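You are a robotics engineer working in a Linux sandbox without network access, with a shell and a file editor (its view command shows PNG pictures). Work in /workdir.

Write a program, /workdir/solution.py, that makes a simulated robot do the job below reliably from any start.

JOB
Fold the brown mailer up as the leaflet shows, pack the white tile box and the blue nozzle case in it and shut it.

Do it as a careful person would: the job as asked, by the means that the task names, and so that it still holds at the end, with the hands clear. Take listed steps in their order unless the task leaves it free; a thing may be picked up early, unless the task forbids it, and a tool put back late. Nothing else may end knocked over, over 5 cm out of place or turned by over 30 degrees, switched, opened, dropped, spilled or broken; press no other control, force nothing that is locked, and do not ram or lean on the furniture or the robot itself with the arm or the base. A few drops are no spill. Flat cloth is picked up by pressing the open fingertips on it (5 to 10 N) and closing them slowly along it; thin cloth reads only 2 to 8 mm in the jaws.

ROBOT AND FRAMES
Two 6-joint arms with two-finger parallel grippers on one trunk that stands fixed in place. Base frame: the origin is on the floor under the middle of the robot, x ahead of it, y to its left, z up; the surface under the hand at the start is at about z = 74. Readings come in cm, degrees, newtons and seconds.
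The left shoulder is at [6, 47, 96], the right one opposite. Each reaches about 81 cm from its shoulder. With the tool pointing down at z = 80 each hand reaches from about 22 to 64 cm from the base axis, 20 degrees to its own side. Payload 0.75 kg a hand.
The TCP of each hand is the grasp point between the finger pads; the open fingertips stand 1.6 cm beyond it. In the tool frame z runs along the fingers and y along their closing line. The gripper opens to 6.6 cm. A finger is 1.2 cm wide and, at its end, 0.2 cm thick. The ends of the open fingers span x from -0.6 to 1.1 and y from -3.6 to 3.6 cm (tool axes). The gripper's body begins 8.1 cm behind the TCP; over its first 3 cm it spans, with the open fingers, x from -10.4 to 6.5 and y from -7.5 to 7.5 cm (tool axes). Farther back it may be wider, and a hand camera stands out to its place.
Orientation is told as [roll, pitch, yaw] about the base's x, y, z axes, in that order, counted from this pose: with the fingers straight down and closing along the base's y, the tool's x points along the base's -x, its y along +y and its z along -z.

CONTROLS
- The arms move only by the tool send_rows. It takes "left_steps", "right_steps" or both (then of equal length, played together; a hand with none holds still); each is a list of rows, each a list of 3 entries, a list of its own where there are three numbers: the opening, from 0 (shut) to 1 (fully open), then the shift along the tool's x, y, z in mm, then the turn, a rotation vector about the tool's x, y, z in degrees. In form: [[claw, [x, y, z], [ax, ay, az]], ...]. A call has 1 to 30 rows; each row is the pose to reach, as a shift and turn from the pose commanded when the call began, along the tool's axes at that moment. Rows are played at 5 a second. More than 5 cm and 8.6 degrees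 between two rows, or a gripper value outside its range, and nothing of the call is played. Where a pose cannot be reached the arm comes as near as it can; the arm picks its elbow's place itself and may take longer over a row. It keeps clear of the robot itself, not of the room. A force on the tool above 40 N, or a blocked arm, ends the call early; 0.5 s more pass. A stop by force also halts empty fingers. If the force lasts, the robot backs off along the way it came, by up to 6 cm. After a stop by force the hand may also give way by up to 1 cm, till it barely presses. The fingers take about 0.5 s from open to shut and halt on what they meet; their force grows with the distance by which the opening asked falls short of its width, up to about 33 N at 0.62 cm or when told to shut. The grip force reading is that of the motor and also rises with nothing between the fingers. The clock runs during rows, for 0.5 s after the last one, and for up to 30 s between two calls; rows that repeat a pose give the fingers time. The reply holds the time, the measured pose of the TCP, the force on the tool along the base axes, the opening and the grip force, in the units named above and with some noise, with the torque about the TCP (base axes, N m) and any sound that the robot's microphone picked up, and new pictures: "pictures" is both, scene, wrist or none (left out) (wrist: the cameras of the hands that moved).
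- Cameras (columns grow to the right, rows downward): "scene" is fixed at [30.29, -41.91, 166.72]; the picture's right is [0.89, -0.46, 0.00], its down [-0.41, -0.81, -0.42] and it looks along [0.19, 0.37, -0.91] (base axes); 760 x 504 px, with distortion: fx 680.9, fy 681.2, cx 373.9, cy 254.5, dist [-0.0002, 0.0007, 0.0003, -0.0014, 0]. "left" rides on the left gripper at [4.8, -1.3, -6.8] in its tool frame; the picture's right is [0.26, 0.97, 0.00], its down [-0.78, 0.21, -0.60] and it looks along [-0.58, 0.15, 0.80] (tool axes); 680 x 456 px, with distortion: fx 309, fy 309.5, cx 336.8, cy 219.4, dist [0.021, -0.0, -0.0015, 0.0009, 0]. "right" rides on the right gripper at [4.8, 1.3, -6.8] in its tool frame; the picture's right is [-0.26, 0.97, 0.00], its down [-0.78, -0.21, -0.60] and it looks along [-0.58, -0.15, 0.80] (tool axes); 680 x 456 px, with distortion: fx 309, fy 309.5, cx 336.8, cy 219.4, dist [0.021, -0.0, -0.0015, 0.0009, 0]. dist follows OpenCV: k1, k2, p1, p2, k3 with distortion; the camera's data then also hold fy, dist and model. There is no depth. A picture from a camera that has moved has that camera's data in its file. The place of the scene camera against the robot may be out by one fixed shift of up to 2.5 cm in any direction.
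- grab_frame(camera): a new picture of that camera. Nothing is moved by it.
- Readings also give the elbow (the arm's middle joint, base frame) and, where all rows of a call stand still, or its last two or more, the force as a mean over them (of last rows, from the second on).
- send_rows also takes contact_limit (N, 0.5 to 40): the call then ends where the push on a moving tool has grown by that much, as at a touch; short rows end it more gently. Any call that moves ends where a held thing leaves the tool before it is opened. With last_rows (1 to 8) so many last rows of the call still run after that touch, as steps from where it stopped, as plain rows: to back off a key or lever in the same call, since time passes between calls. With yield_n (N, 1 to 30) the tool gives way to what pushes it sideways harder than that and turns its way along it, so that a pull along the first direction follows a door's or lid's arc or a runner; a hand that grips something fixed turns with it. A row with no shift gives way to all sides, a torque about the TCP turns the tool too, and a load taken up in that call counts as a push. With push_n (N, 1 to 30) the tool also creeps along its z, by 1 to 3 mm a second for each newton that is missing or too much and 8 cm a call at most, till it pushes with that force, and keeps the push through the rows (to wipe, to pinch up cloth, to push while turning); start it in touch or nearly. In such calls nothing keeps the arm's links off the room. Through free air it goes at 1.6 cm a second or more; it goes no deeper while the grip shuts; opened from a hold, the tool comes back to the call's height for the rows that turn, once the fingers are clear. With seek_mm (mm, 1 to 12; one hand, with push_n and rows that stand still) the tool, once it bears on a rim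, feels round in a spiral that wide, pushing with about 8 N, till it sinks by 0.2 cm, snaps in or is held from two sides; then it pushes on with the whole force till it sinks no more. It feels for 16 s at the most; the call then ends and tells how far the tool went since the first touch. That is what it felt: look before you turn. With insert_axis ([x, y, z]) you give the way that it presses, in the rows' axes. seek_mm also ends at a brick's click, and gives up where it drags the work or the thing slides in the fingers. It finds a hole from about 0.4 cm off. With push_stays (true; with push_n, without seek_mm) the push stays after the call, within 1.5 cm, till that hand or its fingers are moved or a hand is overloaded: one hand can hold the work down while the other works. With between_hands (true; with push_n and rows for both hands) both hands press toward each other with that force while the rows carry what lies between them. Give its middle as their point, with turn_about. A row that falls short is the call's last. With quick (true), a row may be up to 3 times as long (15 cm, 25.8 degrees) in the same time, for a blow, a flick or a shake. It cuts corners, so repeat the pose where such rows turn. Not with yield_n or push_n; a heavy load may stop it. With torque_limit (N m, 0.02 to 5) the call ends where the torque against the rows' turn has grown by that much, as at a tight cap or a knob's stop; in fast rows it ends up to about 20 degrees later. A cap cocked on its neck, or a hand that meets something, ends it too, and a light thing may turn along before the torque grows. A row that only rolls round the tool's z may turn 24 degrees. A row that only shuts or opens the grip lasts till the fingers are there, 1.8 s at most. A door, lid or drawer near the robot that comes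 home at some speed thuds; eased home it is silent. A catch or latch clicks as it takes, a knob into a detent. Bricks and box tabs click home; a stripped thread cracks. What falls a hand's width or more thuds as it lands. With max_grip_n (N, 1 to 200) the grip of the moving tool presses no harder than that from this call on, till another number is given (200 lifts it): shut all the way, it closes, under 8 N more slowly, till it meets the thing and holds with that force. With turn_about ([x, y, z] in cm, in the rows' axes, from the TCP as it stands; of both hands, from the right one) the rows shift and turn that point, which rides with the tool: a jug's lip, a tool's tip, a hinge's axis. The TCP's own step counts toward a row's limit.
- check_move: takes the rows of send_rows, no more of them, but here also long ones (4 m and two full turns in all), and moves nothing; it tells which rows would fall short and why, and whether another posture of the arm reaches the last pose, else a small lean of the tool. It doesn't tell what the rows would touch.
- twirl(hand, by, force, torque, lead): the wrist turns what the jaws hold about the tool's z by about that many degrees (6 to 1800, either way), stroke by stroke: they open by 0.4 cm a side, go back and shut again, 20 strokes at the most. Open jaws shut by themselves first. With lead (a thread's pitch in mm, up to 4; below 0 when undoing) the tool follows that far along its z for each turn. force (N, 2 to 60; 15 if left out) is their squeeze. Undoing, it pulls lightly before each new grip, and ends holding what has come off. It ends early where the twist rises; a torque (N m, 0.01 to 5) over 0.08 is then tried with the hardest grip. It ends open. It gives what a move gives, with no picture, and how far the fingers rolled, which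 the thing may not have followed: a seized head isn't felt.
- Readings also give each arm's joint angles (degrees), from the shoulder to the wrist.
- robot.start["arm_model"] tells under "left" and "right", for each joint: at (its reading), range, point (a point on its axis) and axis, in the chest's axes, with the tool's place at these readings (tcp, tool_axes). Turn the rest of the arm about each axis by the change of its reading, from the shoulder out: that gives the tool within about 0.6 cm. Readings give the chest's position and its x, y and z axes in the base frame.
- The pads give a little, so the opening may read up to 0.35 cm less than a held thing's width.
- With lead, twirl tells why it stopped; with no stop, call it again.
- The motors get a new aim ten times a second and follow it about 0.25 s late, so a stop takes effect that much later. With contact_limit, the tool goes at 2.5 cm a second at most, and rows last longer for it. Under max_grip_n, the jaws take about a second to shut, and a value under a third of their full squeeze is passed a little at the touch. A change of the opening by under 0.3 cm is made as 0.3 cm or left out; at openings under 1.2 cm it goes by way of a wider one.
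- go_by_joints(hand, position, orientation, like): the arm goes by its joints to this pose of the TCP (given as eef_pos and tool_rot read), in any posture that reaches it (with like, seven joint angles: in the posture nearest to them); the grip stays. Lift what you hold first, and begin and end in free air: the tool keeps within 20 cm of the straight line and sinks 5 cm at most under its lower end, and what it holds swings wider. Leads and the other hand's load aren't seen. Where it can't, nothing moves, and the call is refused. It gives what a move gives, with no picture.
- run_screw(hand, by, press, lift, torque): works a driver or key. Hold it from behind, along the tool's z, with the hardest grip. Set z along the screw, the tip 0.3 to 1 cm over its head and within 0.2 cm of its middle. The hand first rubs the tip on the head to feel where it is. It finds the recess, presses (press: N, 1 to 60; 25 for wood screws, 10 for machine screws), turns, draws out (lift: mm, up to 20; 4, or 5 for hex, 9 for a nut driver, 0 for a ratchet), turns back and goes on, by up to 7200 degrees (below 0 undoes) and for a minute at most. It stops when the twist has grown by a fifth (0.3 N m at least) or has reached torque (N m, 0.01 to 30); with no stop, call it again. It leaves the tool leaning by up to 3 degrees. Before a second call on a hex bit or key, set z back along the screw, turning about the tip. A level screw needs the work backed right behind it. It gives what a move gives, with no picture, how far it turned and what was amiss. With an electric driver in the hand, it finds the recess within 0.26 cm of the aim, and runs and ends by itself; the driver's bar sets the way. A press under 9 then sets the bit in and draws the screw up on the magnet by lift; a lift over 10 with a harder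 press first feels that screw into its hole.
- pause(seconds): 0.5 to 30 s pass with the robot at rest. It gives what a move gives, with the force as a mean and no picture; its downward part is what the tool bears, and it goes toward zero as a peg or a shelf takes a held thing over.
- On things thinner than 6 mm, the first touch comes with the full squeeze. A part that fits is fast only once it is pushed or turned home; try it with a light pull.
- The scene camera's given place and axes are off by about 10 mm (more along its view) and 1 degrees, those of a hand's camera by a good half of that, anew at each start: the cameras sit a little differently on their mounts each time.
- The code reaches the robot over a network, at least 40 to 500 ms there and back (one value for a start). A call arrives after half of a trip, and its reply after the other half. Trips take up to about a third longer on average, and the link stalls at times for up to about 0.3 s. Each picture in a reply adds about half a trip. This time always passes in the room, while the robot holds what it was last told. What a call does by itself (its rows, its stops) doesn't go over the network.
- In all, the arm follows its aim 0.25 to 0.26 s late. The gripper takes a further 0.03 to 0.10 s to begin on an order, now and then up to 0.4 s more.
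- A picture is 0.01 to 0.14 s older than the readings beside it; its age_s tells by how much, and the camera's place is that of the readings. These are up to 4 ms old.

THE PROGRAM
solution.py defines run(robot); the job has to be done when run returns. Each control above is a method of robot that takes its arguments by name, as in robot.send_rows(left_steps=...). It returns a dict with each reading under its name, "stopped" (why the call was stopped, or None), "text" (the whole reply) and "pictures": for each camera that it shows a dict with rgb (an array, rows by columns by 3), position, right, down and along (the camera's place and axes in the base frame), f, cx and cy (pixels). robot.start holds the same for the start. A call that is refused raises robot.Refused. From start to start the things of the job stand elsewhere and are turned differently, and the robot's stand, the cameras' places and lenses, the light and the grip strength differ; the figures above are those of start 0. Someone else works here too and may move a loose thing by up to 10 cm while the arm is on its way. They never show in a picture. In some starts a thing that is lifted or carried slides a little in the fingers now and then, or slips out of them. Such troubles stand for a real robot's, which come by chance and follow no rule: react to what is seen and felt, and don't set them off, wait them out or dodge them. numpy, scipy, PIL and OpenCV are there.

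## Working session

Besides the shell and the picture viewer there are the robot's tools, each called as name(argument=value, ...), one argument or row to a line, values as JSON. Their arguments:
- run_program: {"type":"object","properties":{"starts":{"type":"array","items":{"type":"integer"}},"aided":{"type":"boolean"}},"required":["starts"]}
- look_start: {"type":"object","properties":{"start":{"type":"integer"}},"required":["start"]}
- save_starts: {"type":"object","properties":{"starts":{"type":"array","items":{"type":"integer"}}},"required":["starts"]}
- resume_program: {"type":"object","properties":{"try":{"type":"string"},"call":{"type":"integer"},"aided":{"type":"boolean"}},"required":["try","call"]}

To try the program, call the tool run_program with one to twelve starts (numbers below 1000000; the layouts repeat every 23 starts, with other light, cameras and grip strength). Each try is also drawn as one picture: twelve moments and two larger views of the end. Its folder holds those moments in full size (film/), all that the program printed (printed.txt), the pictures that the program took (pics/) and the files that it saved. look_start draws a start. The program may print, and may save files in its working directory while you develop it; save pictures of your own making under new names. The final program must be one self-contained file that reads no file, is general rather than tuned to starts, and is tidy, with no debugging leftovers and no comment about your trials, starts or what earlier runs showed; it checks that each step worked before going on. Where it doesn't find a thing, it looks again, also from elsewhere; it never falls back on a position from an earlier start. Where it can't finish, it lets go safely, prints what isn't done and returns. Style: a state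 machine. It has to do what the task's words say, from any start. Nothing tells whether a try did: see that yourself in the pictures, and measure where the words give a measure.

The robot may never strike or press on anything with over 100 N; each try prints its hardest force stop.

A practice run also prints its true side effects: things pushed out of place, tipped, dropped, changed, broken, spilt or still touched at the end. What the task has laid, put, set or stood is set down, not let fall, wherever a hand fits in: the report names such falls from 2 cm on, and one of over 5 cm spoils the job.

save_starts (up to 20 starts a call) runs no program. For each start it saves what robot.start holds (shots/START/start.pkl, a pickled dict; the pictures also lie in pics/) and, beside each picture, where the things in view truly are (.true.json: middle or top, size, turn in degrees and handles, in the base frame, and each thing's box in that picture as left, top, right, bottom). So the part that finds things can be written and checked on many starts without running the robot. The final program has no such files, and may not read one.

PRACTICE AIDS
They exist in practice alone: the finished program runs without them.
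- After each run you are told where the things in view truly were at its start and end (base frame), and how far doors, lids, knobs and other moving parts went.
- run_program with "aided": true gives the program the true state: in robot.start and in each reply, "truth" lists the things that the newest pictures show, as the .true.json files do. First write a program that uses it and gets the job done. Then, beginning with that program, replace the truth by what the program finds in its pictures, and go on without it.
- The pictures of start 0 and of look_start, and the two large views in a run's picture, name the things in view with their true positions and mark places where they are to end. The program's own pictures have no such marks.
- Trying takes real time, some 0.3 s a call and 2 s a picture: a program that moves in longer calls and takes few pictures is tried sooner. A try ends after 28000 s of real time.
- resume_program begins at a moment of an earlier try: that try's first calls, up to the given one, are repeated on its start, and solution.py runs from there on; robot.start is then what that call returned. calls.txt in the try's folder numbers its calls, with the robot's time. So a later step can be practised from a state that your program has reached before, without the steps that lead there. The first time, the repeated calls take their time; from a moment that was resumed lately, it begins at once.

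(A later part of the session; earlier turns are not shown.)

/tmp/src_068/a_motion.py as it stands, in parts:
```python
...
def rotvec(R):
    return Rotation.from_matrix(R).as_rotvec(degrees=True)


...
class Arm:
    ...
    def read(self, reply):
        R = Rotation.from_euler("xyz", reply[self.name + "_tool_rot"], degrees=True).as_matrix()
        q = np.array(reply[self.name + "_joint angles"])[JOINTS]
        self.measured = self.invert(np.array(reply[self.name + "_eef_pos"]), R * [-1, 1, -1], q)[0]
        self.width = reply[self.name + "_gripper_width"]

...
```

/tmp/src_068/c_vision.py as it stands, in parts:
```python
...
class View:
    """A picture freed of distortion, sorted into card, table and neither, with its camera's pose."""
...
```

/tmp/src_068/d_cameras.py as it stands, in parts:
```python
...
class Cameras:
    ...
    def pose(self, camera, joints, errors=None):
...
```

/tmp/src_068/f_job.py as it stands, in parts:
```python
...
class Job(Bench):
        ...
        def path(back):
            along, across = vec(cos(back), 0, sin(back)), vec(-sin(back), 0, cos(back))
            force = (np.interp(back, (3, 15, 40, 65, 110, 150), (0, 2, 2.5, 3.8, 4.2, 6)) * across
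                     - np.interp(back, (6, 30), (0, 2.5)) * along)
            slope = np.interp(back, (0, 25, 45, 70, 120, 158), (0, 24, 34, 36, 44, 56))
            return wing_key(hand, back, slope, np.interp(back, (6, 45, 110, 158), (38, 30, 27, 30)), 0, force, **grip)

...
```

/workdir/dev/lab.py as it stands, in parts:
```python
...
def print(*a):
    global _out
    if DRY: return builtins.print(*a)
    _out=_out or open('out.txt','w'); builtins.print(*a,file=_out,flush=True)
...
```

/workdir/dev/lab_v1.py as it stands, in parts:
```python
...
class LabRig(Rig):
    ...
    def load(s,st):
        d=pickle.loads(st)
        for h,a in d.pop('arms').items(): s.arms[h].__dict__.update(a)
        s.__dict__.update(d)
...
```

```bash
cd /workdir && cat src/c_vision.py
```

```text
# ------------------------------------------------------------------ vision

CARD_WARMTH = .125


def disc(radius):
    return cv2.getStructuringElement(cv2.MORPH_ELLIPSE, (2 * int(radius) + 1,) * 2)


def grid(middle, reach, step, height):
    """Points of a level square, rows along x and columns along y."""
    span = np.arange(-round(reach / step), round(reach / step) + 1) * step
    x, y = np.meshgrid(middle[0] + span, middle[1] + span, indexing="ij")
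    return np.stack([x, y, np.full_like(x, height)], -1)


class View:
    """A picture freed of distortion, sorted into card, table and neither, with its camera's pose."""

    def __init__(self, picture, position, axes, play):
        self.position, self.axes, self.play = position, axes, play
        self.focal, self.middle = vec(picture["f"], picture["fy"]), vec(picture["cx"], picture["cy"])
        lens = np.vstack([np.c_[np.diag(self.focal), self.middle], EZ])
        rgb = cv2.undistort(picture["rgb"], lens, np.array(picture["dist"], float))
        red, green, blue = cv2.split(cv2.GaussianBlur(rgb.astype(np.float32), (0, 0), .8))
        total = red + green + blue + 20
        warmth, greenness = (red - blue) / total, (2 * green - red - blue) / total
        counts = np.histogram(warmth[total > 270], 50, (-.05, -.05 + 2 * CARD_WARMTH))[0]
        cast = -.05 + CARD_WARMTH * (np.argmax(np.convolve(counts[:25] + counts[25:], [1, 2, 1], "same")) + .5) / 25
        self.brown = (warmth - np.float32(cast)) / np.float32(CARD_WARMTH)
        neutral = (np.abs(self.brown) < .3) & (total > 270)
        lit = neutral | (np.abs(self.brown - 1) < .3)
        self.light = total / np.float32(np.percentile((total * (1 + .35 * self.brown))[lit], 85) if lit.any() else 500)
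        self.green = greenness - np.float32(np.median(greenness[lit]) if lit.any() else 0)
        self.card = (self.brown > .5) & (self.light > .25)
        self.table = (np.abs(self.brown) < .3) & (self.light > .55)
        self.votes = self.card.astype(np.float32) - self.table
        self.edges, self.normals = self.trace()

    def trace(self):
        """Points on the border between card and table, and the border's outward normals."""
        card = cv2.morphologyEx(self.card.astype(np.uint8), cv2.MORPH_OPEN, disc(1))
        beside_table = cv2.dilate(cv2.erode(self.table.astype(np.uint8), disc(1)), disc(4))
        rows, columns = np.nonzero((card > cv2.erode(card, disc(1))) & (beside_table > 0))
        smooth = cv2.GaussianBlur(self.brown, (0, 0), 1.2)
        slope = np.stack([cv2.Sobel(smooth, cv2.CV_32F, *order)[rows, columns] for order in ((1, 0), (0, 1))], 1)
        normals = -slope / (np.linalg.norm(slope, axis=1, keepdims=True) + 1e-9)
        points, across = np.c_[columns, rows], np.linspace(-2.5, 3.5, 13)
        if len(points):
            profile = self.sample(self.brown, points[:, None] + normals[:, None] * across[:, None])
            share = np.clip(profile / np.maximum(profile[:, :1], .6), 0, 1)
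            points = points + normals * (across[0] + .5 * share.sum(1, keepdims=True) - .25)
        return points[::2], normals[::2]

    def moved(self, change):
        other = copy.copy(self)
        other.position, other.axes = self.position + change[:3], rot(change[3:]) @ self.axes
        return other

    def project(self, points):
        """Pixels and depths of points; what lies behind the camera falls outside the picture."""
        seen = (points - self.position) @ self.axes
        depth = seen[..., 2:]
        return np.where(depth > 1, seen[..., :2] / np.maximum(depth, 1) * self.focal + self.middle, -9), depth[..., 0]

    @staticmethod
    def sample(image, pixels):
        return cv2.remap(image.astype(np.float32), pixels.astype(np.float32), None, cv2.INTER_LINEAR)

    def at(self, image, points):
        return self.sample(image, self.project(points)[0])

    def scale(self, point):
        """Pixels to the centimetre at a point."""
        return self.focal[0] / max(norm(point - self.position), 15)

    def silhouette(self, polygons):
        mask = np.zeros(self.card.shape, np.uint8)
        for polygon in polygons:
            seen = (polygon - self.position) @ self.axes
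            if seen[:, 2].min() < 1:
                kept = []
                for a, b in zip(seen, np.roll(seen, -1, 0)):
                    if a[2] >= 1:
                        kept.append(a)
                    if (a[2] >= 1) != (b[2] >= 1):
                        kept.append(a + (b - a) * (1 - a[2]) / (b[2] - a[2]))
                seen = np.reshape(kept, (-1, 3))
            if len(seen):
                pixels = seen[:, :2] / seen[:, 2:] * self.focal + self.middle
                cv2.fillPoly(mask, [np.round(8 * pixels).astype(np.int32)], 1, shift=3)
        return mask


def sample_outlines():
    """Evenly spaced points on every panel's outline: panel number, point, direction and outward normal."""
    samples = []
    for number, corners in enumerate(CORNERS):
        following = np.roll(corners, -1, 0)
        winding = np.sign(np.cross(corners, following)[:, 2].sum())
        for a, b in zip(corners, following):
            count = round(norm(b - a) / .3)
            samples += [(number, a + (b - a) * (i + .5) / count, unit(b - a), winding * np.cross(unit(b - a), EZ))
                        for i in range(count)]
    return [np.array(column) for column in zip(*samples)]


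def lineage(name):
    return [name] + lineage(PANELS[name].parent) if name else []


CREASES = list(PANELS)[1:]
CORNERS = [np.array([(x, y, CARD / 2) for x, y in panel.outline]) for panel in PANELS.values()]
OWNER, POINTS, ALONG, OUTWARD = sample_outlines()
MOVED_BY = np.array([[crease in lineage(name) for crease in CREASES] for name in PANELS])


class Mailer:
    """What is known of the mailer: its pose, its crease angles and how uncertain each angle is."""

    def __init__(self, origin, yaw):
        self.origin, self.axes = origin, rot(yaw * EZ)
        self.angles = dict.fromkeys(CREASES, 0.0)
        self.doubt = dict.fromkeys(CREASES, .01)

    def __getitem__(self, crease):
        return self.angles[crease]

    @property
    def yaw(self):
        return heading(self.axes[:, 0])

    def expect(self, crease, angle, doubt):
        self.angles[crease], self.doubt[crease] = angle, doubt

    def changed(self, change):
        """A copy that is shifted, turned and folded by this much."""
        other = copy.copy(self)
        other.origin, other.axes = self.origin + change[:3], rot(change[3:6]) @ self.axes
        other.angles = {crease: self[crease] + more for crease, more in zip(CREASES, change[6:])}
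        return other

    def poses(self):
        return [(self.axes @ R, self.axes @ t + self.origin) for R, t in fold(self.angles).values()]

    def polygons(self):
        return [corners @ R.T + t for corners, (R, t) in zip(CORNERS, self.poses())]

    def cover(self, views):
        """Square centimetres of card less those of table that the model covers in the pictures."""
        polygons = self.polygons()
        return sum(view.votes[view.silhouette(polygons) > 0].sum() / view.scale(self.origin) ** 2 for view in views)

    def misfit(self, view):
        """Square centimetres of table that a picture shows well inside the model's outline."""
        scale = view.scale(self.origin)
        inside = cv2.distanceTransform(view.silhouette(self.polygons()), cv2.DIST_L2, 3) / scale
        return np.sum(view.table & (inside > .5)) / scale ** 2

    def search(self, view, reach, turn):
        """Slide and turn the outline over a picture to where it fits best. Tells the share of it that is seen."""
        step, size = .5, 30
        ground = grid(self.origin, reach + size, step, self.origin[2])
        votes = view.at(view.votes, ground)
        fits = []
        for angle in np.arange(-turn, turn + 1, 3):
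            shape = np.zeros((2 * round(size / step) + 1,) * 2, np.uint8)
            for polygon in self.changed(np.r_[ZERO, angle * EZ, np.zeros(len(CREASES))]).polygons():
                rays = polygon - view.position
                shadow = view.position + rays * (self.origin[2] - view.position[2]) / rays[:, 2:] - self.origin
                cv2.fillPoly(shape, [np.round(8 * (shadow[:, 1::-1] + size) / step).astype(np.int32)], 1, shift=3)
            scores = cv2.matchTemplate(votes, 2 * shape.astype(np.float32) - cv2.dilate(shape, disc(4)), cv2.TM_CCORR)
            place = np.unravel_index(scores.argmax(), scores.shape)
            fits.append((scores[place] / (2 * shape.sum()), angle, *(np.array(place) * step - reach)))
        share, angle, x, y = max(fits)
        self.origin, self.axes = self.origin + vec(x, y, 0), rot(angle * EZ) @ self.axes
        return share

    def scan(self, views):
        """Try each uncertain crease over its likely range and keep the angle that explains the pictures best."""
        change = np.zeros(6 + len(CREASES))
        loose = [(6 + i, self.doubt[crease]) for i, crease in enumerate(CREASES) if self.doubt[crease] > 9]
        for index, doubt in loose * 2:
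            def merit(more):
                change[index] = more
                return self.changed(change).cover(views) - (more / doubt) ** 2
            change[index] = max(np.linspace(-3, 3, 19) * doubt, key=merit)
        return change

    def residuals(self, view, gate):
        """How far the border in a picture lies from the model's outline, with slopes and weights."""
        poses = self.poses()
        R, t = (np.array(part)[OWNER] for part in zip(*poses))
        points, along, outward = (np.einsum("nij,nj->ni", R, v) for v in (POINTS, ALONG, OUTWARD))
        points += t
        normals = np.cross(points - view.position, along)
        normals *= np.sign(np.sum(normals * outward, 1, keepdims=True)) / np.linalg.norm(normals, axis=1, keepdims=True)
        points += R[:, :, 2] * np.sign(np.sum(normals * R[:, :, 2], 1, keepdims=True)) * CARD / 2
        pixels, depth = view.project(points)
        free = view.at(1 - view.silhouette(self.polygons()), (points + .35 * normals)[None])[0] > .9
        shown = np.flatnonzero(free & (depth > 3))
        if not len(shown) or not len(view.edges):
            return np.zeros(0), np.zeros((0, 12 + len(CREASES))), np.zeros(0)
        flat = (normals[shown] @ view.axes)[:, :2]
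        flat /= np.linalg.norm(flat, axis=1, keepdims=True) + 1e-9
        reach = (gate + .15) * view.scale(self.origin) + 1
        distance, nearest = cKDTree(np.c_[pixels[shown], flat * reach]).query(np.c_[view.edges, view.normals * reach])
        matched, i = distance < reach, shown[nearest[distance < reach]]
        P, n, size = points[i], normals[i], depth[i] / view.focal[0]
        rays = np.c_[(view.edges[matched] - view.middle) / view.focal, np.ones(len(i))] @ view.axes.T * depth[i, None]
        miss = np.sum(n * (P - view.position - rays), 1)
        creases = [np.cross(P - Q @ (panel.hinge + EZ * CARD / 2) - s, n) @ (Q @ np.cross(panel.out, EZ))
                   for panel, (Q, s) in list(zip(PANELS.values(), poses))[1:]]
        slopes = np.c_[n, np.radians(np.cross(P - self.origin, n)), np.radians(creases).T * MOVED_BY[OWNER[i]],
                       -n, -np.radians(np.cross(rays, n))]
        noise = np.maximum(.04 + .3 * size, gate / 6)
        return miss, slopes, size / noise ** 2 / (1 + (3 * miss / gate) ** 2)

    def adjust(self, views, pose_doubt, start=None):
        """Fit pose, creases and cameras to the borders in the pictures. Gives their changes and the information."""
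        own = 6 + len(CREASES)
        prior = np.concatenate([pose_doubt, list(self.doubt.values())] + [view.play for view in views]) ** -2.0
        change = np.zeros(len(prior))
        if start is not None:
            change[:own] = start
        for gate in (3, 2.2, 1.6, 1.2, .9, .7, .5, .4, .3, .3, .3):
            information, pull = np.diag(prior), -prior * change
            for k, view in enumerate(views):
                used = np.r_[:own, own + 6 * k:own + 6 * k + 6]
                miss, slopes, weights = self.changed(change).residuals(view.moved(change[used[own:]]), gate)
                information[np.ix_(used, used)] += slopes.T * weights @ slopes
                pull[used] -= slopes.T * weights @ miss
            change += np.linalg.solve(information, pull)
        return change, information

    def observe(self, views, shift, turn):
        """The mailer as the pictures show it, if it has moved by about this shift and turn."""
        pose_doubt = vec(shift, shift, .03, .5, .5, turn)
        start = self.scan(views)
        if start.any():
            moved = self.adjust(views, pose_doubt, start)[0]
            start = np.r_[moved[:6], self.changed(np.r_[moved[:6], 0 * start[6:]]).scan(views)[6:]]
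        change, information = self.adjust(views, pose_doubt, start)
        seen = self.changed(change)
        seen.doubt = dict(zip(CREASES, np.sqrt(np.diag(np.linalg.inv(information)))[6:]))
        seen.origin[2], seen.axes = self.origin[2], rot(seen.yaw * EZ)
        return seen
```

```bash
cd /workdir && ls runs/070_start113/pics | head -12; ls shots | tr '\n' ' '; python3 - <<'E'
import glob,re,cv2,json,numpy as np
seen={}
for d in sorted(glob.glob('runs/0[4-7]*')):
    try: L=open(d+'/out.txt').read().split('\n')
    except: continue
    idx=[i for i,l in enumerate(L) if 'calibrated' in l]
    if len(idx)<2: continue
    g=lambda l:np.array(l[l.index('[')+1:l.index(']')].split(),float)
    seen[d.split('start')[1]]=(d,[g(L[idx[0]+k]) for k in(1,2)],[g(L[idx[-1]+k]) for k in(1,2)])
np.set_printoptions(precision=2,suppress=True,linewidth=200)
for s,(d,a,b) in seen.items(): print(d,a[0][6:9],b[0][6:12],'|',a[1][6:9],b[1][6:12])
import pickle; pickle.dump(seen,open('/tmp/cal.pkl','wb'))
E
```

```text
000_left.json
000_left.png
000_right.json
000_right.png
000_scene.json
000_scene.png
002_scene.json
002_scene.png
004_left.json
004_left.png
007_left.json
007_left.png
0 1 10 11 12 13 14 15 16 17 18 19 2 20 21 22 3 4 5 6 7 8 9 runs/058_start0 [ 0.49 -0.43 -0.7 ] [ 0.56 -0.43 -0.8   0.11 -0.59  0.23] | [ 0.12 -0.29  0.28] [ 0.13 -0.3   0.22  0.37 -0.39 -0.05]
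runs/051_start11 [-0.67  0.46  0.35] [-0.69  0.48  0.42  0.46 -0.07 -0.2 ] | [ 0.67 -0.41 -0.81] [ 0.67 -0.43 -0.83  0.04  0.29  0.21]
runs/058_start15 [-0.15  0.14 -0.18] [-0.13  0.17 -0.2   0.55 -0.65 -0.08] | [-0.45 -0.17  0.22] [-0.44 -0.2   0.22 -0.68 -0.35  0.05]
runs/058_start2 [-0.17  0.    0.19] [-0.16  0.01  0.18 -0.07 -0.2  -0.07] | [0.18 0.78 0.1 ] [0.17 0.78 0.07 0.23 0.47 0.  ]
runs/051_start3 [ 0.22 -0.44 -0.97] [ 0.2  -0.41 -0.93 -0.28  0.36 -0.05] | [ 0.29 -0.06  0.21] [ 0.28 -0.08  0.23  0.31 -0.18 -0.19]
runs/051_start4 [-0.6  -0.68  0.08] [-0.63 -0.68  0.22  0.04 -0.42  0.19] | [ 0.9  -0.43 -1.43] [ 0.94 -0.45 -1.62  0.27  0.19  0.14]
runs/051_start5 [-0.83  0.55  0.  ] [-0.84  0.55 -0.15  0.22  0.    0.05] | [ 0.65  0.54 -0.24] [ 0.66  0.53 -0.3   0.31 -0.06 -0.27]
runs/058_start9 [-0.37  0.17  0.51] [-0.42  0.17  0.66  0.12  0.11 -0.1 ] | [ 0.79  0.21 -0.7 ] [ 0.8   0.2  -0.7   0.02 -0.48  0.29]
runs/058_start1 [-1.06 -0.18  0.4 ] [-1.07 -0.19  0.43 -0.1  -0.45  0.29] | [-0.49 -0.24  0.41] [-0.52 -0.26  0.61 -0.9  -0.68  0.17]
runs/057_start10 [ 0.36 -0.15  0.26] [ 0.36 -0.14  0.32 -0.31 -0.5   0.15] | [-0.21 -0.37  0.08] [-0.22 -0.38  0.06 -0.3   0.04  0.24]
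runs/057_start13 [ 0.96  0.19 -1.03] [ 0.97  0.2  -1.07  0.16 -0.71 -0.22] | [-0.36  0.51  0.42] [-0.4   0.48  0.51 -0.29 -0.03  0.29]
runs/057_start14 [-0.3  -0.05  0.26] [-0.3  -0.03  0.31 -0.11  0.42  0.04] | [-0.18  0.11 -0.99] [-0.19  0.11 -0.96 -0.28 -0.21  0.15]
runs/057_start20 [ 0.06  0.01 -0.15] [ 0.08  0.01 -0.18  0.18 -0.11 -0.09] | [ 0.69  0.14 -0.69] [ 0.68  0.15 -0.66  0.22 -0.13  0.26]
runs/058_start21 [-0.83  0.1   0.11] [-0.88  0.12  0.15 -0.32 -0.1   0.07] | [ 0.13  0.57 -0.78] [ 0.15  0.57 -0.9  -0.08  0.31  0.06]
runs/058_start7 [-0.06  0.29  0.08] [-0.07  0.3   0.14 -0.17 -0.18 -0.04] | [-0.03  0.15 -0.18] [-0.03  0.14 -0.17  0.43  0.04  0.06]
runs/057_start8 [-0.19 -0.33  0.09] [-0.18 -0.31  0.06  0.47 -0.73  0.04] | [ 0.11 -0.07 -0.2 ] [ 0.09 -0.08 -0.14  0.02  0.1  -0.12]
runs/058_start12 [-0.27  0.07  0.98] [-0.24  0.08  0.98  0.26  0.3   0.2 ] | [ 0.19  0.52 -0.64] [ 0.19  0.54 -0.73 -0.05 -0.42 -0.13]
runs/058_start16 [ 0.44 -0.27 -0.33] [ 0.47 -0.24 -0.34 -0.1  -0.65  0.25] | [-0.1  -0.25 -0.42] [-0.08 -0.24 -0.51 -0.08 -0.06 -0.38]
runs/058_start17 [ 0.81 -0.32 -0.68] [ 0.81 -0.3  -0.7  -0.   -0.6  -0.01] | [-0.3  -0.7  -0.09] [-0.3  -0.69 -0.04 -0.13  0.03 -0.03]
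runs/058_start18 [-0.19  0.3   0.35] [-0.2   0.32  0.38 -0.06 -0.43 -0.12] | [-0.04  0.29  0.38] [-0.05  0.29  0.43 -0.33 -0.46  0.06]
runs/058_start6 [ 0.37  0.5  -0.54] [ 0.37  0.5  -0.51  0.19 -0.77  0.21] | [-0.45 -0.07 -0.13] [-0.43 -0.07 -0.25  0.03 -0.37  0.3 ]
runs/061_start26 [ 0.55 -0.31 -0.29] [ 0.53 -0.3  -0.2   0.25  0.19 -0.09] | [ 0.47 -0.01 -0.3 ] [ 0.47 -0.04 -0.32 -0.02 -0.8  -0.21]
runs/061_start27 [-0.2  -0.31 -0.66] [-0.18 -0.32 -0.69 -0.55 -0.66  0.1 ] | [ 0.04 -0.07 -0.26] [ 0.07 -0.08 -0.37  0.38  0.04  0.03]
runs/061_start28 [-0.05  0.64 -0.38] [-0.02  0.66 -0.45 -0.88 -0.18  0.05] | [ 0.11 -0.22 -0.23] [ 0.1  -0.24 -0.24  0.3   0.   -0.17]
runs/061_start31 [0.24 0.31 0.23] [ 0.23  0.34  0.3  -0.52 -0.4  -0.02] | [ 0.06  0.17 -0.72] [ 0.04  0.14 -0.68  0.32 -0.1  -0.13]
runs/061_start33 [ 0.69 -0.23 -0.49] [ 0.7  -0.24 -0.49 -0.29  0.03  0.13] | [-0.3   0.09  0.51] [-0.3   0.07  0.44  0.49 -0.57  0.16]
runs/061_start34 [ 0.63  0.3  -0.18] [ 0.64  0.32 -0.16  0.33  0.53 -0.21] | [-0.63 -0.2   1.18] [-0.67 -0.22  1.28  0.02 -0.45  0.14]
runs/061_start36 [-0.08 -0.31 -1.19] [-0.07 -0.33 -1.23  0.74 -0.26 -0.22] | [-0.13  0.28  0.07] [-0.15  0.28  0.15  0.58  0.14  0.35]
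runs/061_start37 [-1.09  0.5   1.08] [-1.14  0.53  1.21 -1.03  0.65  0.  ] | [ 0.38 -0.28 -0.02] [ 0.38 -0.26  0.   -0.07 -0.76  0.21]
runs/061_start38 [-0.19 -0.16 -0.32] [-0.18 -0.14 -0.39  0.03 -0.17 -0.06] | [-0.27  0.13  0.23] [-0.24  0.09  0.16 -0.14 -0.25  0.04]
runs/061_start42 [ 0.09 -0.58 -0.84] [ 0.1  -0.55 -0.88 -0.12 -0.08  0.01] | [0.23 0.17 0.11] [ 0.23  0.15  0.12 -0.06 -0.52 -0.1 ]
runs/061_start44 [0.05 0.56 0.25] [ 0.08  0.57  0.18 -0.15  0.07 -0.  ] | [-0.64 -0.78  0.3 ] [-0.64 -0.79  0.33 -0.2  -0.33  0.18]
runs/061_start45 [-0.01  0.16 -0.32] [ 0.04  0.16 -0.43  0.15 -0.46 -0.45] | [ 0.65 -0.1  -0.43] [ 0.68 -0.12 -0.51  0.18  0.1   0.32]
runs/070_start113 [ 0.2  -0.55  0.28] [ 0.76 -0.97  0.44 -0.05  0.04  0.08] | [ 0.32 -0.44  0.06] [ 0.34 -0.44  0.06  0.47 -0.64  0.13]
runs/070_start119 [-0.44  0.36  0.36] [-0.45  0.36  0.45 -0.3   0.09  0.12] | [-0.02 -0.15 -0.12] [-0.02 -0.15 -0.1  -0.23 -0.6   0.08]
```

```bash
cd /workdir && sed -n 1,107p runs/070_start113/out.txt | grep -v 'travel\|stand_back' | cut -c1-200 | sed -n '1,24p;60,110p'; cat > /tmp/recal.py <<'E'
import sys; sys.path.insert(0,'/workdir/dev')
import lab; lab.DRY=True
from lab import *
run=sys.argv[1]
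g=pickle.load(open(glob.glob(f'/workdir/runs/{run}/ck_*_FRONT.pkl')[0],'rb')); c=g.cameras
parts={"left":g.arms['left'].errors,"right":g.arms['right'].errors,"scene":c.scene_errors}
print(c.blanks)
for s in c.sightings:
    p,R=c.pose(s.camera,s.joints,parts[s.camera]); b=c.blanks[s.blank]; back,o=rot(-b[2]*EZ),vec(*b[:2],TABLE)
    m=np.r_[back@(p-o)-s.position,rotvec(back@R@s.axes.T)]
    print(s.camera,s.blank,m,round(float(np.sqrt(np.mean((s.weight@m)**2))),1), s.joints)
E
python3 /tmp/recal.py 070_start113
```

```text
== SURVEY #0 0s 02:15 
 #3 7s survey:120 |l[ 5.  -0.6 12.7] d[ 0.2 -0.1 -0.4] F[-5  4  2] w6.6 
 #5 10s survey:120 |l[ 3.9 -6.1 14.8] d[-0.1  0.4 -0.9] F[ 10 -12  -4] w6.6 
 #7 12s survey:120 |l[ 9.1 -1.1 13.4] d[ 0.4  0.5 -0.5] F[14 -9 -6] w6.6 
 #9 18s survey:120 |l[ 5.4 -2.2 14. ] d[ 0.  -0.1 -0.2] F[ 4 -6  2] w6.6 
 #13 23s survey:120 |r[  0.3 -22.9  14.6] d[-0.2 -0.1 -0.5] F[-6 -4  0] w6.6 
 #15 25s survey:120 |r[  4.8 -31.3  12.9] d[-0.1  0.1 -0.4] F[-9  0  1] w6.6 
 #17 28s survey:120 |r[  4.1 -25.3  15.6] d[-0.1  0.2 -0.2] F[11  2 -3] w6.6 
 #19 30s survey:120 |r[  8.8 -30.5  13.7] d[ 0.   0.  -0.2] F[-8  1  2] w6.6 
 #21 32s survey:120 |r[  8.7 -20.8  16.1] d[-0.1  0.2 -0.1] F[ 3  2 -5] w6.6 
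 #23 38s survey:120 |r[  5.1 -29.8  14.2] d[-0.1 -0.  -0.1] F[10  4 -3] w6.6 
   calibrated 11 err[ 0.7 -0.5] -0
     left [ 0.42  0.17 -0.52  0.31 -0.21  0.51  0.2  -0.55  0.28  0.02  0.08  0.01  0.07 -0.2  -0.    0.04  0.01 -0.09]
     right [ 1.    0.48 -0.37 -4.56 -1.13  0.83  0.32 -0.44  0.06  0.51 -0.63  0.12  0.01  0.12  0.04 -0.07 -0.18  0.22]
     scene [-0.52  0.5  -0.44 -0.01 -0.41 -0.  ]
FIND #29 p14-14 tile box [55.08 12.44 74.  ] 97 err[ 0.68 -0.46] -0
FIND #29 p14-14 nozzle case [ 50.97 -39.15  74.  ] 95 err[ 0.67 -0.55] -0
   workplace [36.1  0.  74. ]
== CLEAR #29 44s 02:16 
 #30 48s pick:278<park:169 |l[25.1 37.2 11.8] d[-0.2  0.1 -0.3] F[-11  11   0] w6.6 |err[ 0.7 -0.5] -0 
SPOT #31 p15-15 pick:280<park:169 tile box [54.13 12.11 74.  ] 99 err[-0.27 -0.79] 2
 #32 50s pick:286<park:169 |l[23.6 34.8  5.8] d[-0.3 -0.  -0.2] F[ 1 -1  5] w6.6 |err[ 0.7 -0.5] -0 
SPOT #33 p16-16 pick:280<park:169 tile box [54.03 12.43 74.  ] 100 err[-0.37 -0.47] 3
 #34 51s pick:286<park:169 |l[23.7 34.4  3.4] d[-0.   0.1 -0.2] F[1 0 5] w6.6 |err[ 0.7 -0.5] -0 
 #70 98s set_down:322<park:180 |r[ 12.6 -17.5   0.4] d[-0.2  0.1 -0.1] F[-5  1  3] w4.72 |err[ 0.6 -0.5] -0 
 #71 100s set_down:324<park:180 |r[ 12.8 -17.6  11.5] d[ 0.1 -0.   0.1] F[ 1 -1 -6] w4.72 |err[ 0.6 -0.5] -0 
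FIND #73 p24-24 tile box [55.18 32.28 74.  ] 151 err[ 0.78 -0.42] -0
FIND #73 p24-24 nozzle case [ 55.68 -40.19  74.  ] 25 err[ 0.68 -0.49] -0
== CENTRE #73 103s 02:18 
LOOK #74 p25 centre:210  err[ 0.6 -0.4] -0 mis[0]  (0.1s)
 #75 108s centre:215 |l[ 0.1 17.8  5. ] d[ 0.1 -0.2 -0.2] F[-6 15  4] w0.8 |r[  0.4 -18.    5.3] d[0.4 0.  0. ] F[-6  3  3] w1.52 |err[ 0.6 -0.4] -0 
LOOK #76 p26 centre:216  err[ 0.6 -0.5] -0 mis[0]  (0.1s)
 #77 110s centre:219 |l[ 0.2 17.9  0.7] d[ 0.2 -0.1  0.4] F[-5 15 19] w0.0 |r[  0.1 -17.9   0.3] d[0.1 0.1 0. ] F[-1 -1 18] w0.04 |err[ 0.6 -0.3] -0 
 #78 117s centre:225 |l[ 6.3 37.4  0.6] d[-1.5 -6.   0.3] F[  3 -10   6] w0.0 |r[-1.1  2.   0.5] d[ 0.2 -6.5  0.2] F[-8 -3 10] w0.04 |err[  2.6 -17.2] 9 
 #79 120s centre:225 |l[ 7.7 43.5  0.4] d[-0.1  0.1  0.1] F[  3 -10   2] w0.0 |r[-0.7  7.9  0.5] d[ 0.6 -0.6  0.2] F[-5 -9 17] w0.04 |err[  3.1 -22.7] 11 
 #80 121s centre:226 |l[ 7.7 43.6  5.3] d[-0.1  0.3  0.1] F[-1 -1 -8] w0.0 |r[-1.2  8.7  5.3] d[ 0.   0.1 -0. ] F[ 1  0 -7] w0.04 |err[  3.2 -22.8] 11 
LOOK #81 p27 centre:210  err[ 0.7 -0.4] -0 mis[0]  (0.1s)
== CLEAR #81 121s 02:19 
== CENTRE #81 121s 02:19 
LOOK #82 p28 centre:210  err[ 0.7 -0.4] -0 mis[0]  (0.1s)
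 #83 124s centre:215 |l[-0.2 11.6  5.1] d[-0.2  0.1 -0.2] F[-7  8  2] w0.0 |r[ -0.2 -11.4   5. ] d[-0.2  0.1 -0.3] F[-8 -5  1] w0.04 |err[ 0.7 -0.4] -0 
LOOK #84 p29 centre:216  err[ 0.7 -0.4] -0 mis[0]  (0.1s)
 #85 126s centre:219 |l[ 0.1 11.6  0.7] d[0.1 0.1 0.4] F[-8 12 22] w0.0 |r[ -0.2 -11.5   0.4] d[-0.2 -0.   0.1] F[-9 -5 19] w0.04 |err[ 0.6 -0.3] -0 
 #86 128s centre:225 |l[ 0.3 15.2  0.7] d[0.2 0.1 0.4] F[ 6 -9  5] w0.0 |r[-0.7 -8.3  0.5] d[ 0.8 -0.5  0.2] F[ -2 -10  17] w0.04 |err[ 1.  -3.4] 1 
 #87 130s centre:226 |l[ 0.2 15.4  5.2] d[ 0.1  0.3 -0.1] F[ 0 -1 -9] w0.0 |r[-1.5 -7.8  5.2] d[ 0.   0.  -0.1] F[ 1  0 -8] w0.04 |err[ 1.1 -3.5] 2 
LOOK #88 p30 centre:210  err[ 0.7 -0.3] 0 mis[0]  (0.1s)
 #89 131s centre:215 |l[ 0.2 11.7  5.3] d[0.2 0.2 0.1] F[-8  6  2] w0.0 |r[ -0.  -11.6   5.2] d[-0.  -0.1 -0.1] F[-7 -6  3] w0.04 |err[ 0.7 -0.3] 0 
LOOK #90 p31 centre:216  err[ 0.7 -0.3] 0 mis[0]  (0.1s)
 #91 133s centre:219 |l[ 0.2 11.6  0.6] d[0.2 0.1 0.4] F[-5  7 18] w0.0 |r[  0.  -11.7   0.4] d[ 0.  -0.2  0.1] F[-2 -2 18] w0.04 |err[ 0.6 -0.3] 0 
 #92 135s centre:225 |l[ 0.1 12.   0.7] d[0.2 0.1 0.4] F[ 4 -8  4] w0.0 |r[ -0.7 -11.4   0.5] d[ 0.2 -0.3  0.2] F[9 2 6] w0.04 |err[ 1.  -0.7] 1 
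 #93 136s centre:226 |l[-0.  12.1  5.2] d[ 0.1  0.2 -0. ] F[ 0 -1 -7] w0.0 |r[ -1.2 -11.1   5. ] d[-0.3 -0.1 -0.3] F[ 0  0 -8] w0.04 |err[ 1.  -0.7] 1 
LOOK #94 p32 centre:210  err[ 0.7 -0.4] -0 mis[0]  (0.1s)
== CALIBRATE #94 136s 02:20 
 #95 141s refine_calibration:234 |l[-1.3 15.3 12. ] d[0.1 0.  0.1] F[ 1  0 -7] w6.6 |r[ -1.3 -15.1  11.9] d[ 0.1  0.  -0. ] F[ 2  2 -6] w6.56 |err[ 0.7 -0.4] -0 
 #98 144s refine_calibration:234 |l[-2.3 17.9 10.2] d[-0.   0.   0.1] F[ 8 -5 -6] w6.6 |r[ -2.2 -18.1  10.4] d[-0.  -0.3  0.1] F[ 9  3 -6] w6.56 |err[ 0.7 -0.4] -0 
 #101 147s refine_calibration:234 |l[ 4.3 19.6 10.2] d[ 0.3 -0.   0.1] F[-11   4   2] w6.6 |r[  4.1 -19.4  10.2] d[ 0.   0.1 -0.2] F[-10  -3   1] w6.56 |err[ 0.7 -0.4] -0 
 #104 150s refine_calibration:234 |l[ 4.4 14.9 12.5] d[ 0.1 -0.  -0.2] F[ 1  1 -5] w6.6 |r[  4.6 -14.7  12.5] d[ 0.1  0.1 -0.2] F[ 4  2 -5] w6.56 |err[ 0.7 -0.4] -0 
 #107 153s refine_calibration:234 |l[ 4.3 20.5  9.2] d[-0.  -0.1  0. ] F[ 7  0 -7] w6.6 |r[  4.4 -20.8   9. ] d[-0.  -0.1 -0. ] F[ 8  1 -9] w6.56 |err[ 0.7 -0.4] -0 
 #110 156s refine_calibration:234 |l[ 6.7 14.6 12.3] d[-0.  -0.1  0. ] F[ 2 -1 -6] w6.6 |r[  6.7 -14.8  12.1] d[-0.2  0.2 -0.1] F[ 1  0 -6] w6.56 |err[ 0.7 -0.4] -0 
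 #113 158s refine_calibration:234 |l[ 4.3 10.1 13.1] d[-0.  -0.  -0.1] F[-8  6  0] w6.6 |r[  4.3 -10.2  13. ] d[-0.2  0.1 -0.3] F[-8 -7  0] w6.56 |err[ 0.7 -0.4] -0 
 #116 162s refine_calibration:238 |l[ 3.  14.3 18.9] d[ 0.2  0.1 -0.1] F[-11   7  -1] w6.6 |r[  3.1 -14.1  19.1] d[ 0.2 -0.1 -0.1] F[-11  -5  -1] w6.56 |err[ 0.7 -0.4] -0 
   calibrated 28 err[0.6 0. ] 0
     left [ 1.59  0.43 -0.77  0.63 -0.18  0.04  0.76 -0.97  0.44 -0.05  0.04  0.08  0.09 -0.45 -0.01  0.06  0.07 -0.35]
     right [ 1.28  0.67 -0.53 -4.59 -1.07  0.91  0.34 -0.44  0.06  0.47 -0.64  0.13  0.06  0.35  0.03 -0.06 -0.3   0.28]
     scene [-0.99  0.61 -0.71  0.03 -0.59  0.28]
== FRONT #119 162s 02:21 
[array([ 39.44, -25.52,  14.79]), array([36.16,  0.32,  1.03])]
scene 0 [-0.17 -0.34 -0.02  0.14 -0.08  0.03] 0.3 None
left 0 [ 2.17  2.54  0.17 -0.59  0.3   4.49] 0.6 [42.49 46.24 59.36 36.4  70.34  1.15]
left 0 [-7.61  5.63  0.37 -0.59  0.46  4.46] 1.3 [51.12 40.56 65.43 28.23 50.22 87.75]
left 0 [-3.13  3.06  0.39 -0.57  0.17 -7.32] 0.8 [38.9  38.54 82.87 70.2  42.22 80.48]
left 0 [ 0.13 -5.49 -0.68 -0.63  0.36 -7.81] 1.0 [ 53.7   58.63  25.61   3.14  91.71 -36.05]
right 0 [ 0.01  0.03 -0.03  0.   -0.03 -0.05] 0.3 [ 34.65   8.46 111.65  10.12  55.95  29.41]
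right 0 [-0.01  0.   -0.02 -0.01 -0.    0.02] 0.1 [  7.24  20.48 105.12  33.2   73.18 -37.78]
right 0 [-0.08 -0.06  0.02  0.12 -0.12  0.03] 0.4 [ 15.56   8.42 117.24  43.34  53.47  39.23]
right 0 [ 0.04  0.06  0.04 -0.12 -0.    0.07] 0.3 [ -1.83  22.45 112.92  62.32  67.22  50.33]
right 0 [ 0.02  0.03 -0.   -0.06 -0.02  0.01] 0.2 [ 26.28  18.05  96.16  21.08  58.72 106.48]
right 0 [-0.    0.04  0.02 -0.07 -0.   -0.01] 0.2 [ 24.14  10.58 108.8    5.33  59.3  -68.29]
left 1 [ 4.1  -0.44 -0.27 -0.13  0.17  3.87] 0.6 [ 45.17  18.8  101.4    4.03  56.88  -6.71]
right 1 [-0.02 -0.03  0.08 -0.08  0.02  0.06] 0.6 [ 44.53  19.26 100.31   8.7   58.39  -8.07]
left 1 [ 5.79  5.68  0.07 -0.1  -0.19 -7.92] 1.3 [ 28.59  12.29 128.77  66.65  37.15 -25.78]
right 1 [-0.    0.06 -0.03 -0.04 -0.06 -0.03] 0.4 [ 26.45  12.83 126.76  68.53  40.43 -24.92]
left 1 [ 2.63  3.99  0.02 -0.45 -0.11  1.02] 0.7 [ 20.78  35.07  88.31  37.19  78.38 -38.56]
right 1 [ 0.02 -0.02 -0.02  0.01 -0.01 -0.02] 0.2 [ 20.32  36.28  85.87  41.55  80.95 -38.79]
left 1 [ 4.23  4.8   0.24 -0.39 -0.06  0.94] 0.9 [25.69 34.   84.75 39.79 76.57 31.15]
right 1 [-0.03 -0.06 -0.    0.13 -0.03 -0.01] 0.4 [24.78 35.87 81.36 44.22 79.59 30.87]
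left 1 [-1.66 -2.54  0.39 -0.13 -0.39  1.27] 0.4 [  9.71  33.48 120.91  90.29  67.79  26.89]
right 1 [ 0.03  0.01 -0.02 -0.04  0.05  0.02] 0.2 [  7.96  34.72 118.41  92.72  69.39  28.46]
left 1 [-5.66  6.62 -0.06 -0.22 -0.02  3.92] 1.2 [ 27.89  23.06 102.11  44.26  46.19 119.32]
right 1 [ 0.14  0.05 -0.13 -0.05  0.49  0.01] 0.5 [ 26.44  23.73 101.41  49.08  47.9  117.17]
left 1 [-2.37  5.62 -0.07 -0.14  0.16  3.85] 0.9 [ 39.95  25.58  90.36  19.17  53.15 120.67]
right 1 [ 0.01 -0.15  0.02  0.26  0.04 -0.04] 0.5 [ 38.74  25.82  89.88  23.7   54.44 118.49]
scene 1 [ 0.26  0.4   0.17 -0.17  0.13 -0.04] 0.3 None
left 1 [-3.06 -4.69  0.03 -0.43 -0.06  3.93] 0.8 [ 27.68  26.86  83.08  37.36  81.55 -21.26]
right 1 [-0.02  0.04 -0.06  0.01 -0.06  0.02] 0.4 [ 26.98  27.99  80.47  41.92  84.3  -21.31]
```

```bash
cd /workdir && cat > dev/cls.py <<'E'
import sys; sys.path.insert(0,'/workdir/dev')
import lab; lab.DRY=True
from lab import *
import json
def load(f):
    c=json.load(open(f[:-3]+'json')); c['rgb']=cv2.imread(f)[...,::-1].copy(); return c
def show(f):
    c=load(f); v=View(c,ZERO,np.eye(3),None); im=c['rgb'][...,::-1].copy(); m=np.zeros_like(im); m[v.card]=(0,120,255); m[v.table]=(255,255,255)
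    for p in v.edges: m[int(np.clip(p[1],0,m.shape[0]-1)),int(np.clip(p[0],0,m.shape[1]-1))]=(255,0,0)
    return cv2.resize(np.vstack([im,m]),(408,548))
if __name__=='__main__':
    ims=[show(f) for f in sys.argv[1:]]
    while len(ims)%4: ims.append(0*ims[0])
    cv2.imwrite('/tmp/a.png',np.vstack([np.hstack(ims[i:i+4]) for i in range(0,len(ims),4)]))
E
L=($(ls runs/070_start113/pics/*left.png)); R=($(ls runs/070_start113/pics/*right.png)); python3 dev/cls.py ${L[1]} ${L[2]} ${L[8]} ${L[9]} ${L[12]} ${L[15]} ${L[22]} ${R[12]}
```

```text
(no output)
```

View /tmp/a.png

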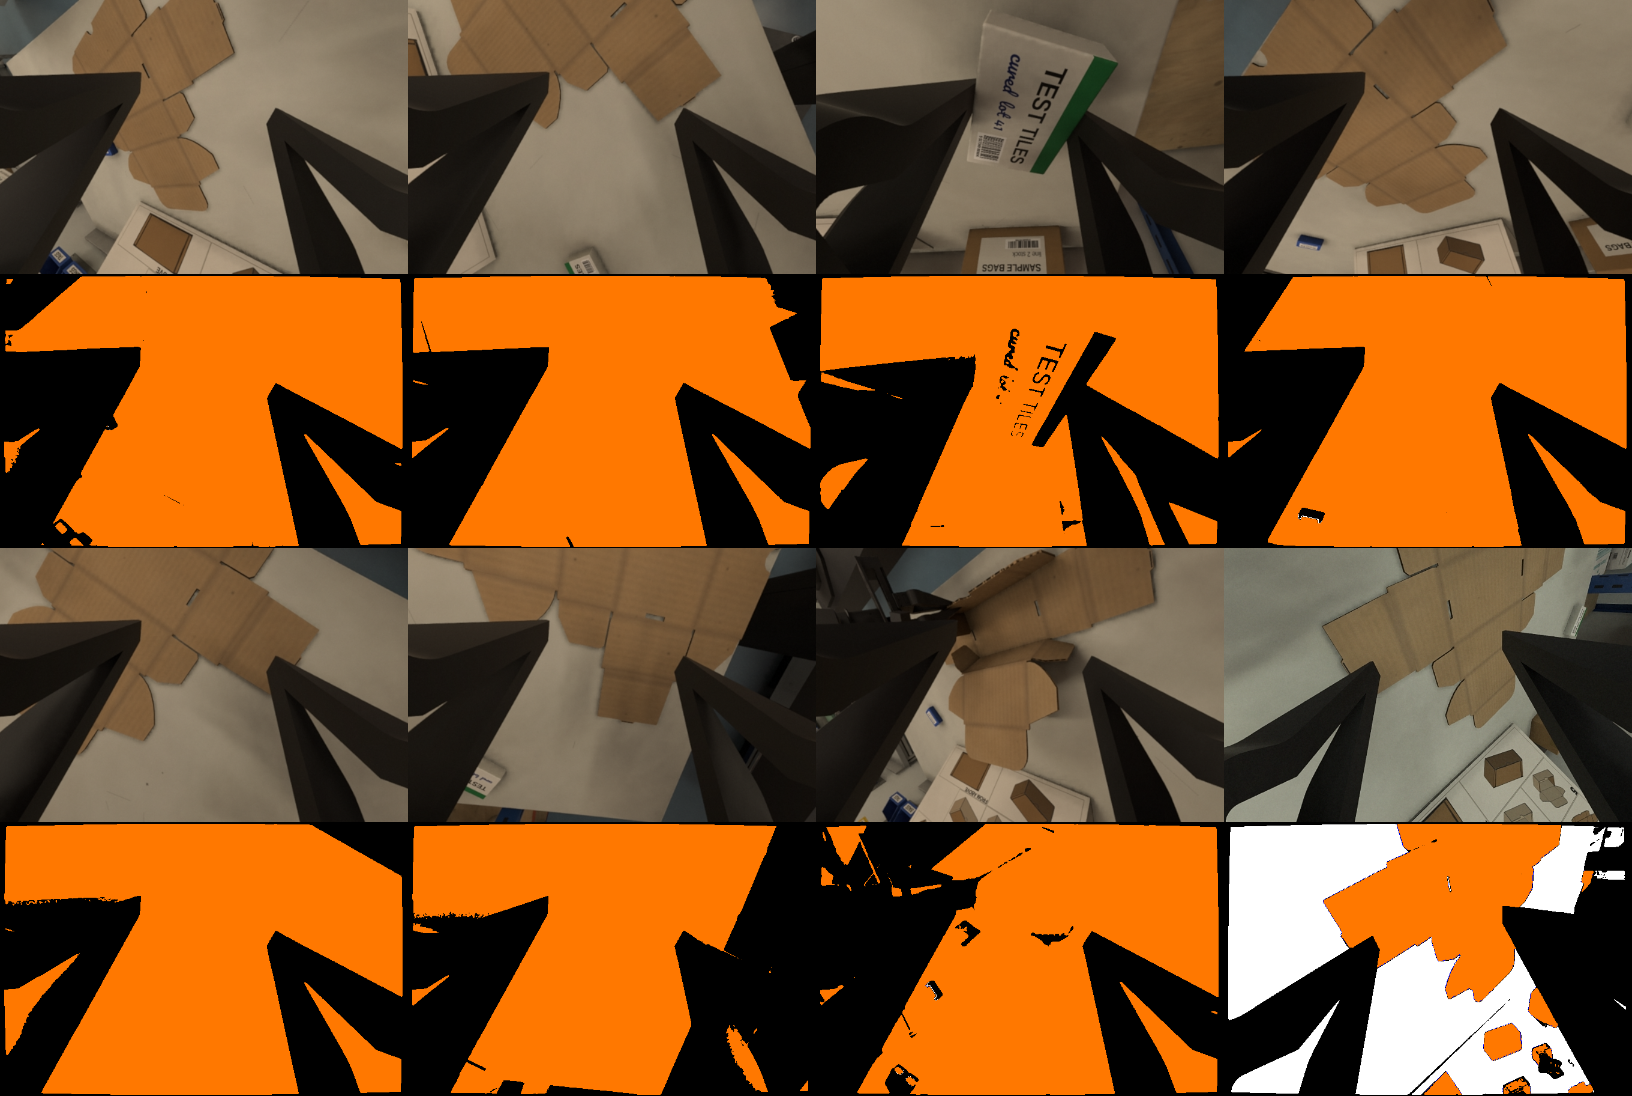

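save_starts(
  starts=[900,901,902,903,904,905,906,907,908,909,910,911,912,913,914,915,916,917,918,919],
)

```text
shots/900: start.pkl, pics/000_scene.true.json, pics/000_right.true.json, pics/000_left.true.json
shots/901: start.pkl, pics/000_scene.true.json, pics/000_right.true.json, pics/000_left.true.json
shots/902: start.pkl, pics/000_scene.true.json, pics/000_right.true.json, pics/000_left.true.json
shots/903: start.pkl, pics/000_scene.true.json, pics/000_right.true.json, pics/000_left.true.json
shots/904: start.pkl, pics/000_scene.true.json, pics/000_right.true.json, pics/000_left.true.json
shots/905: start.pkl, pics/000_scene.true.json, pics/000_right.true.json, pics/000_left.true.json
shots/906: start.pkl, pics/000_scene.true.json, pics/000_right.true.json, pics/000_left.true.json
shots/907: start.pkl, pics/000_scene.true.json, pics/000_right.true.json, pics/000_left.true.json
shots/908: start.pkl, pics/000_scene.true.json, pics/000_right.true.json, pics/000_left.true.json
shots/909: start.pkl, pics/000_scene.true.json, pics/000_right.true.json, pics/000_left.true.json
shots/910: start.pkl, pics/000_scene.true.json, pics/000_right.true.json, pics/000_left.true.json
shots/911: start.pkl, pics/000_scene.true.json, pics/000_right.true.json, pics/000_left.true.json
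shots/912: start.pkl, pics/000_scene.true.json, pics/000_right.true.json, pics/000_left.true.json
shots/913: start.pkl, pics/000_scene.true.json, pics/000_right.true.json, pics/000_left.true.json
shots/914: start.pkl, pics/000_scene.true.json, pics/000_right.true.json, pics/000_left.true.json
shots/915: start.pkl, pics/000_scene.true.json, pics/000_right.true.json, pics/000_left.true.json
shots/916: start.pkl, pics/000_scene.true.json, pics/000_right.true.json, pics/000_left.true.json
shots/917: start.pkl, pics/000_scene.true.json, pics/000_right.true.json, pics/000_left.true.json
shots/918: start.pkl, pics/000_scene.true.json, pics/000_right.true.json, pics/000_left.true.json
shots/919: start.pkl, pics/000_scene.true.json, pics/000_right.true.json, pics/000_left.true.json
```

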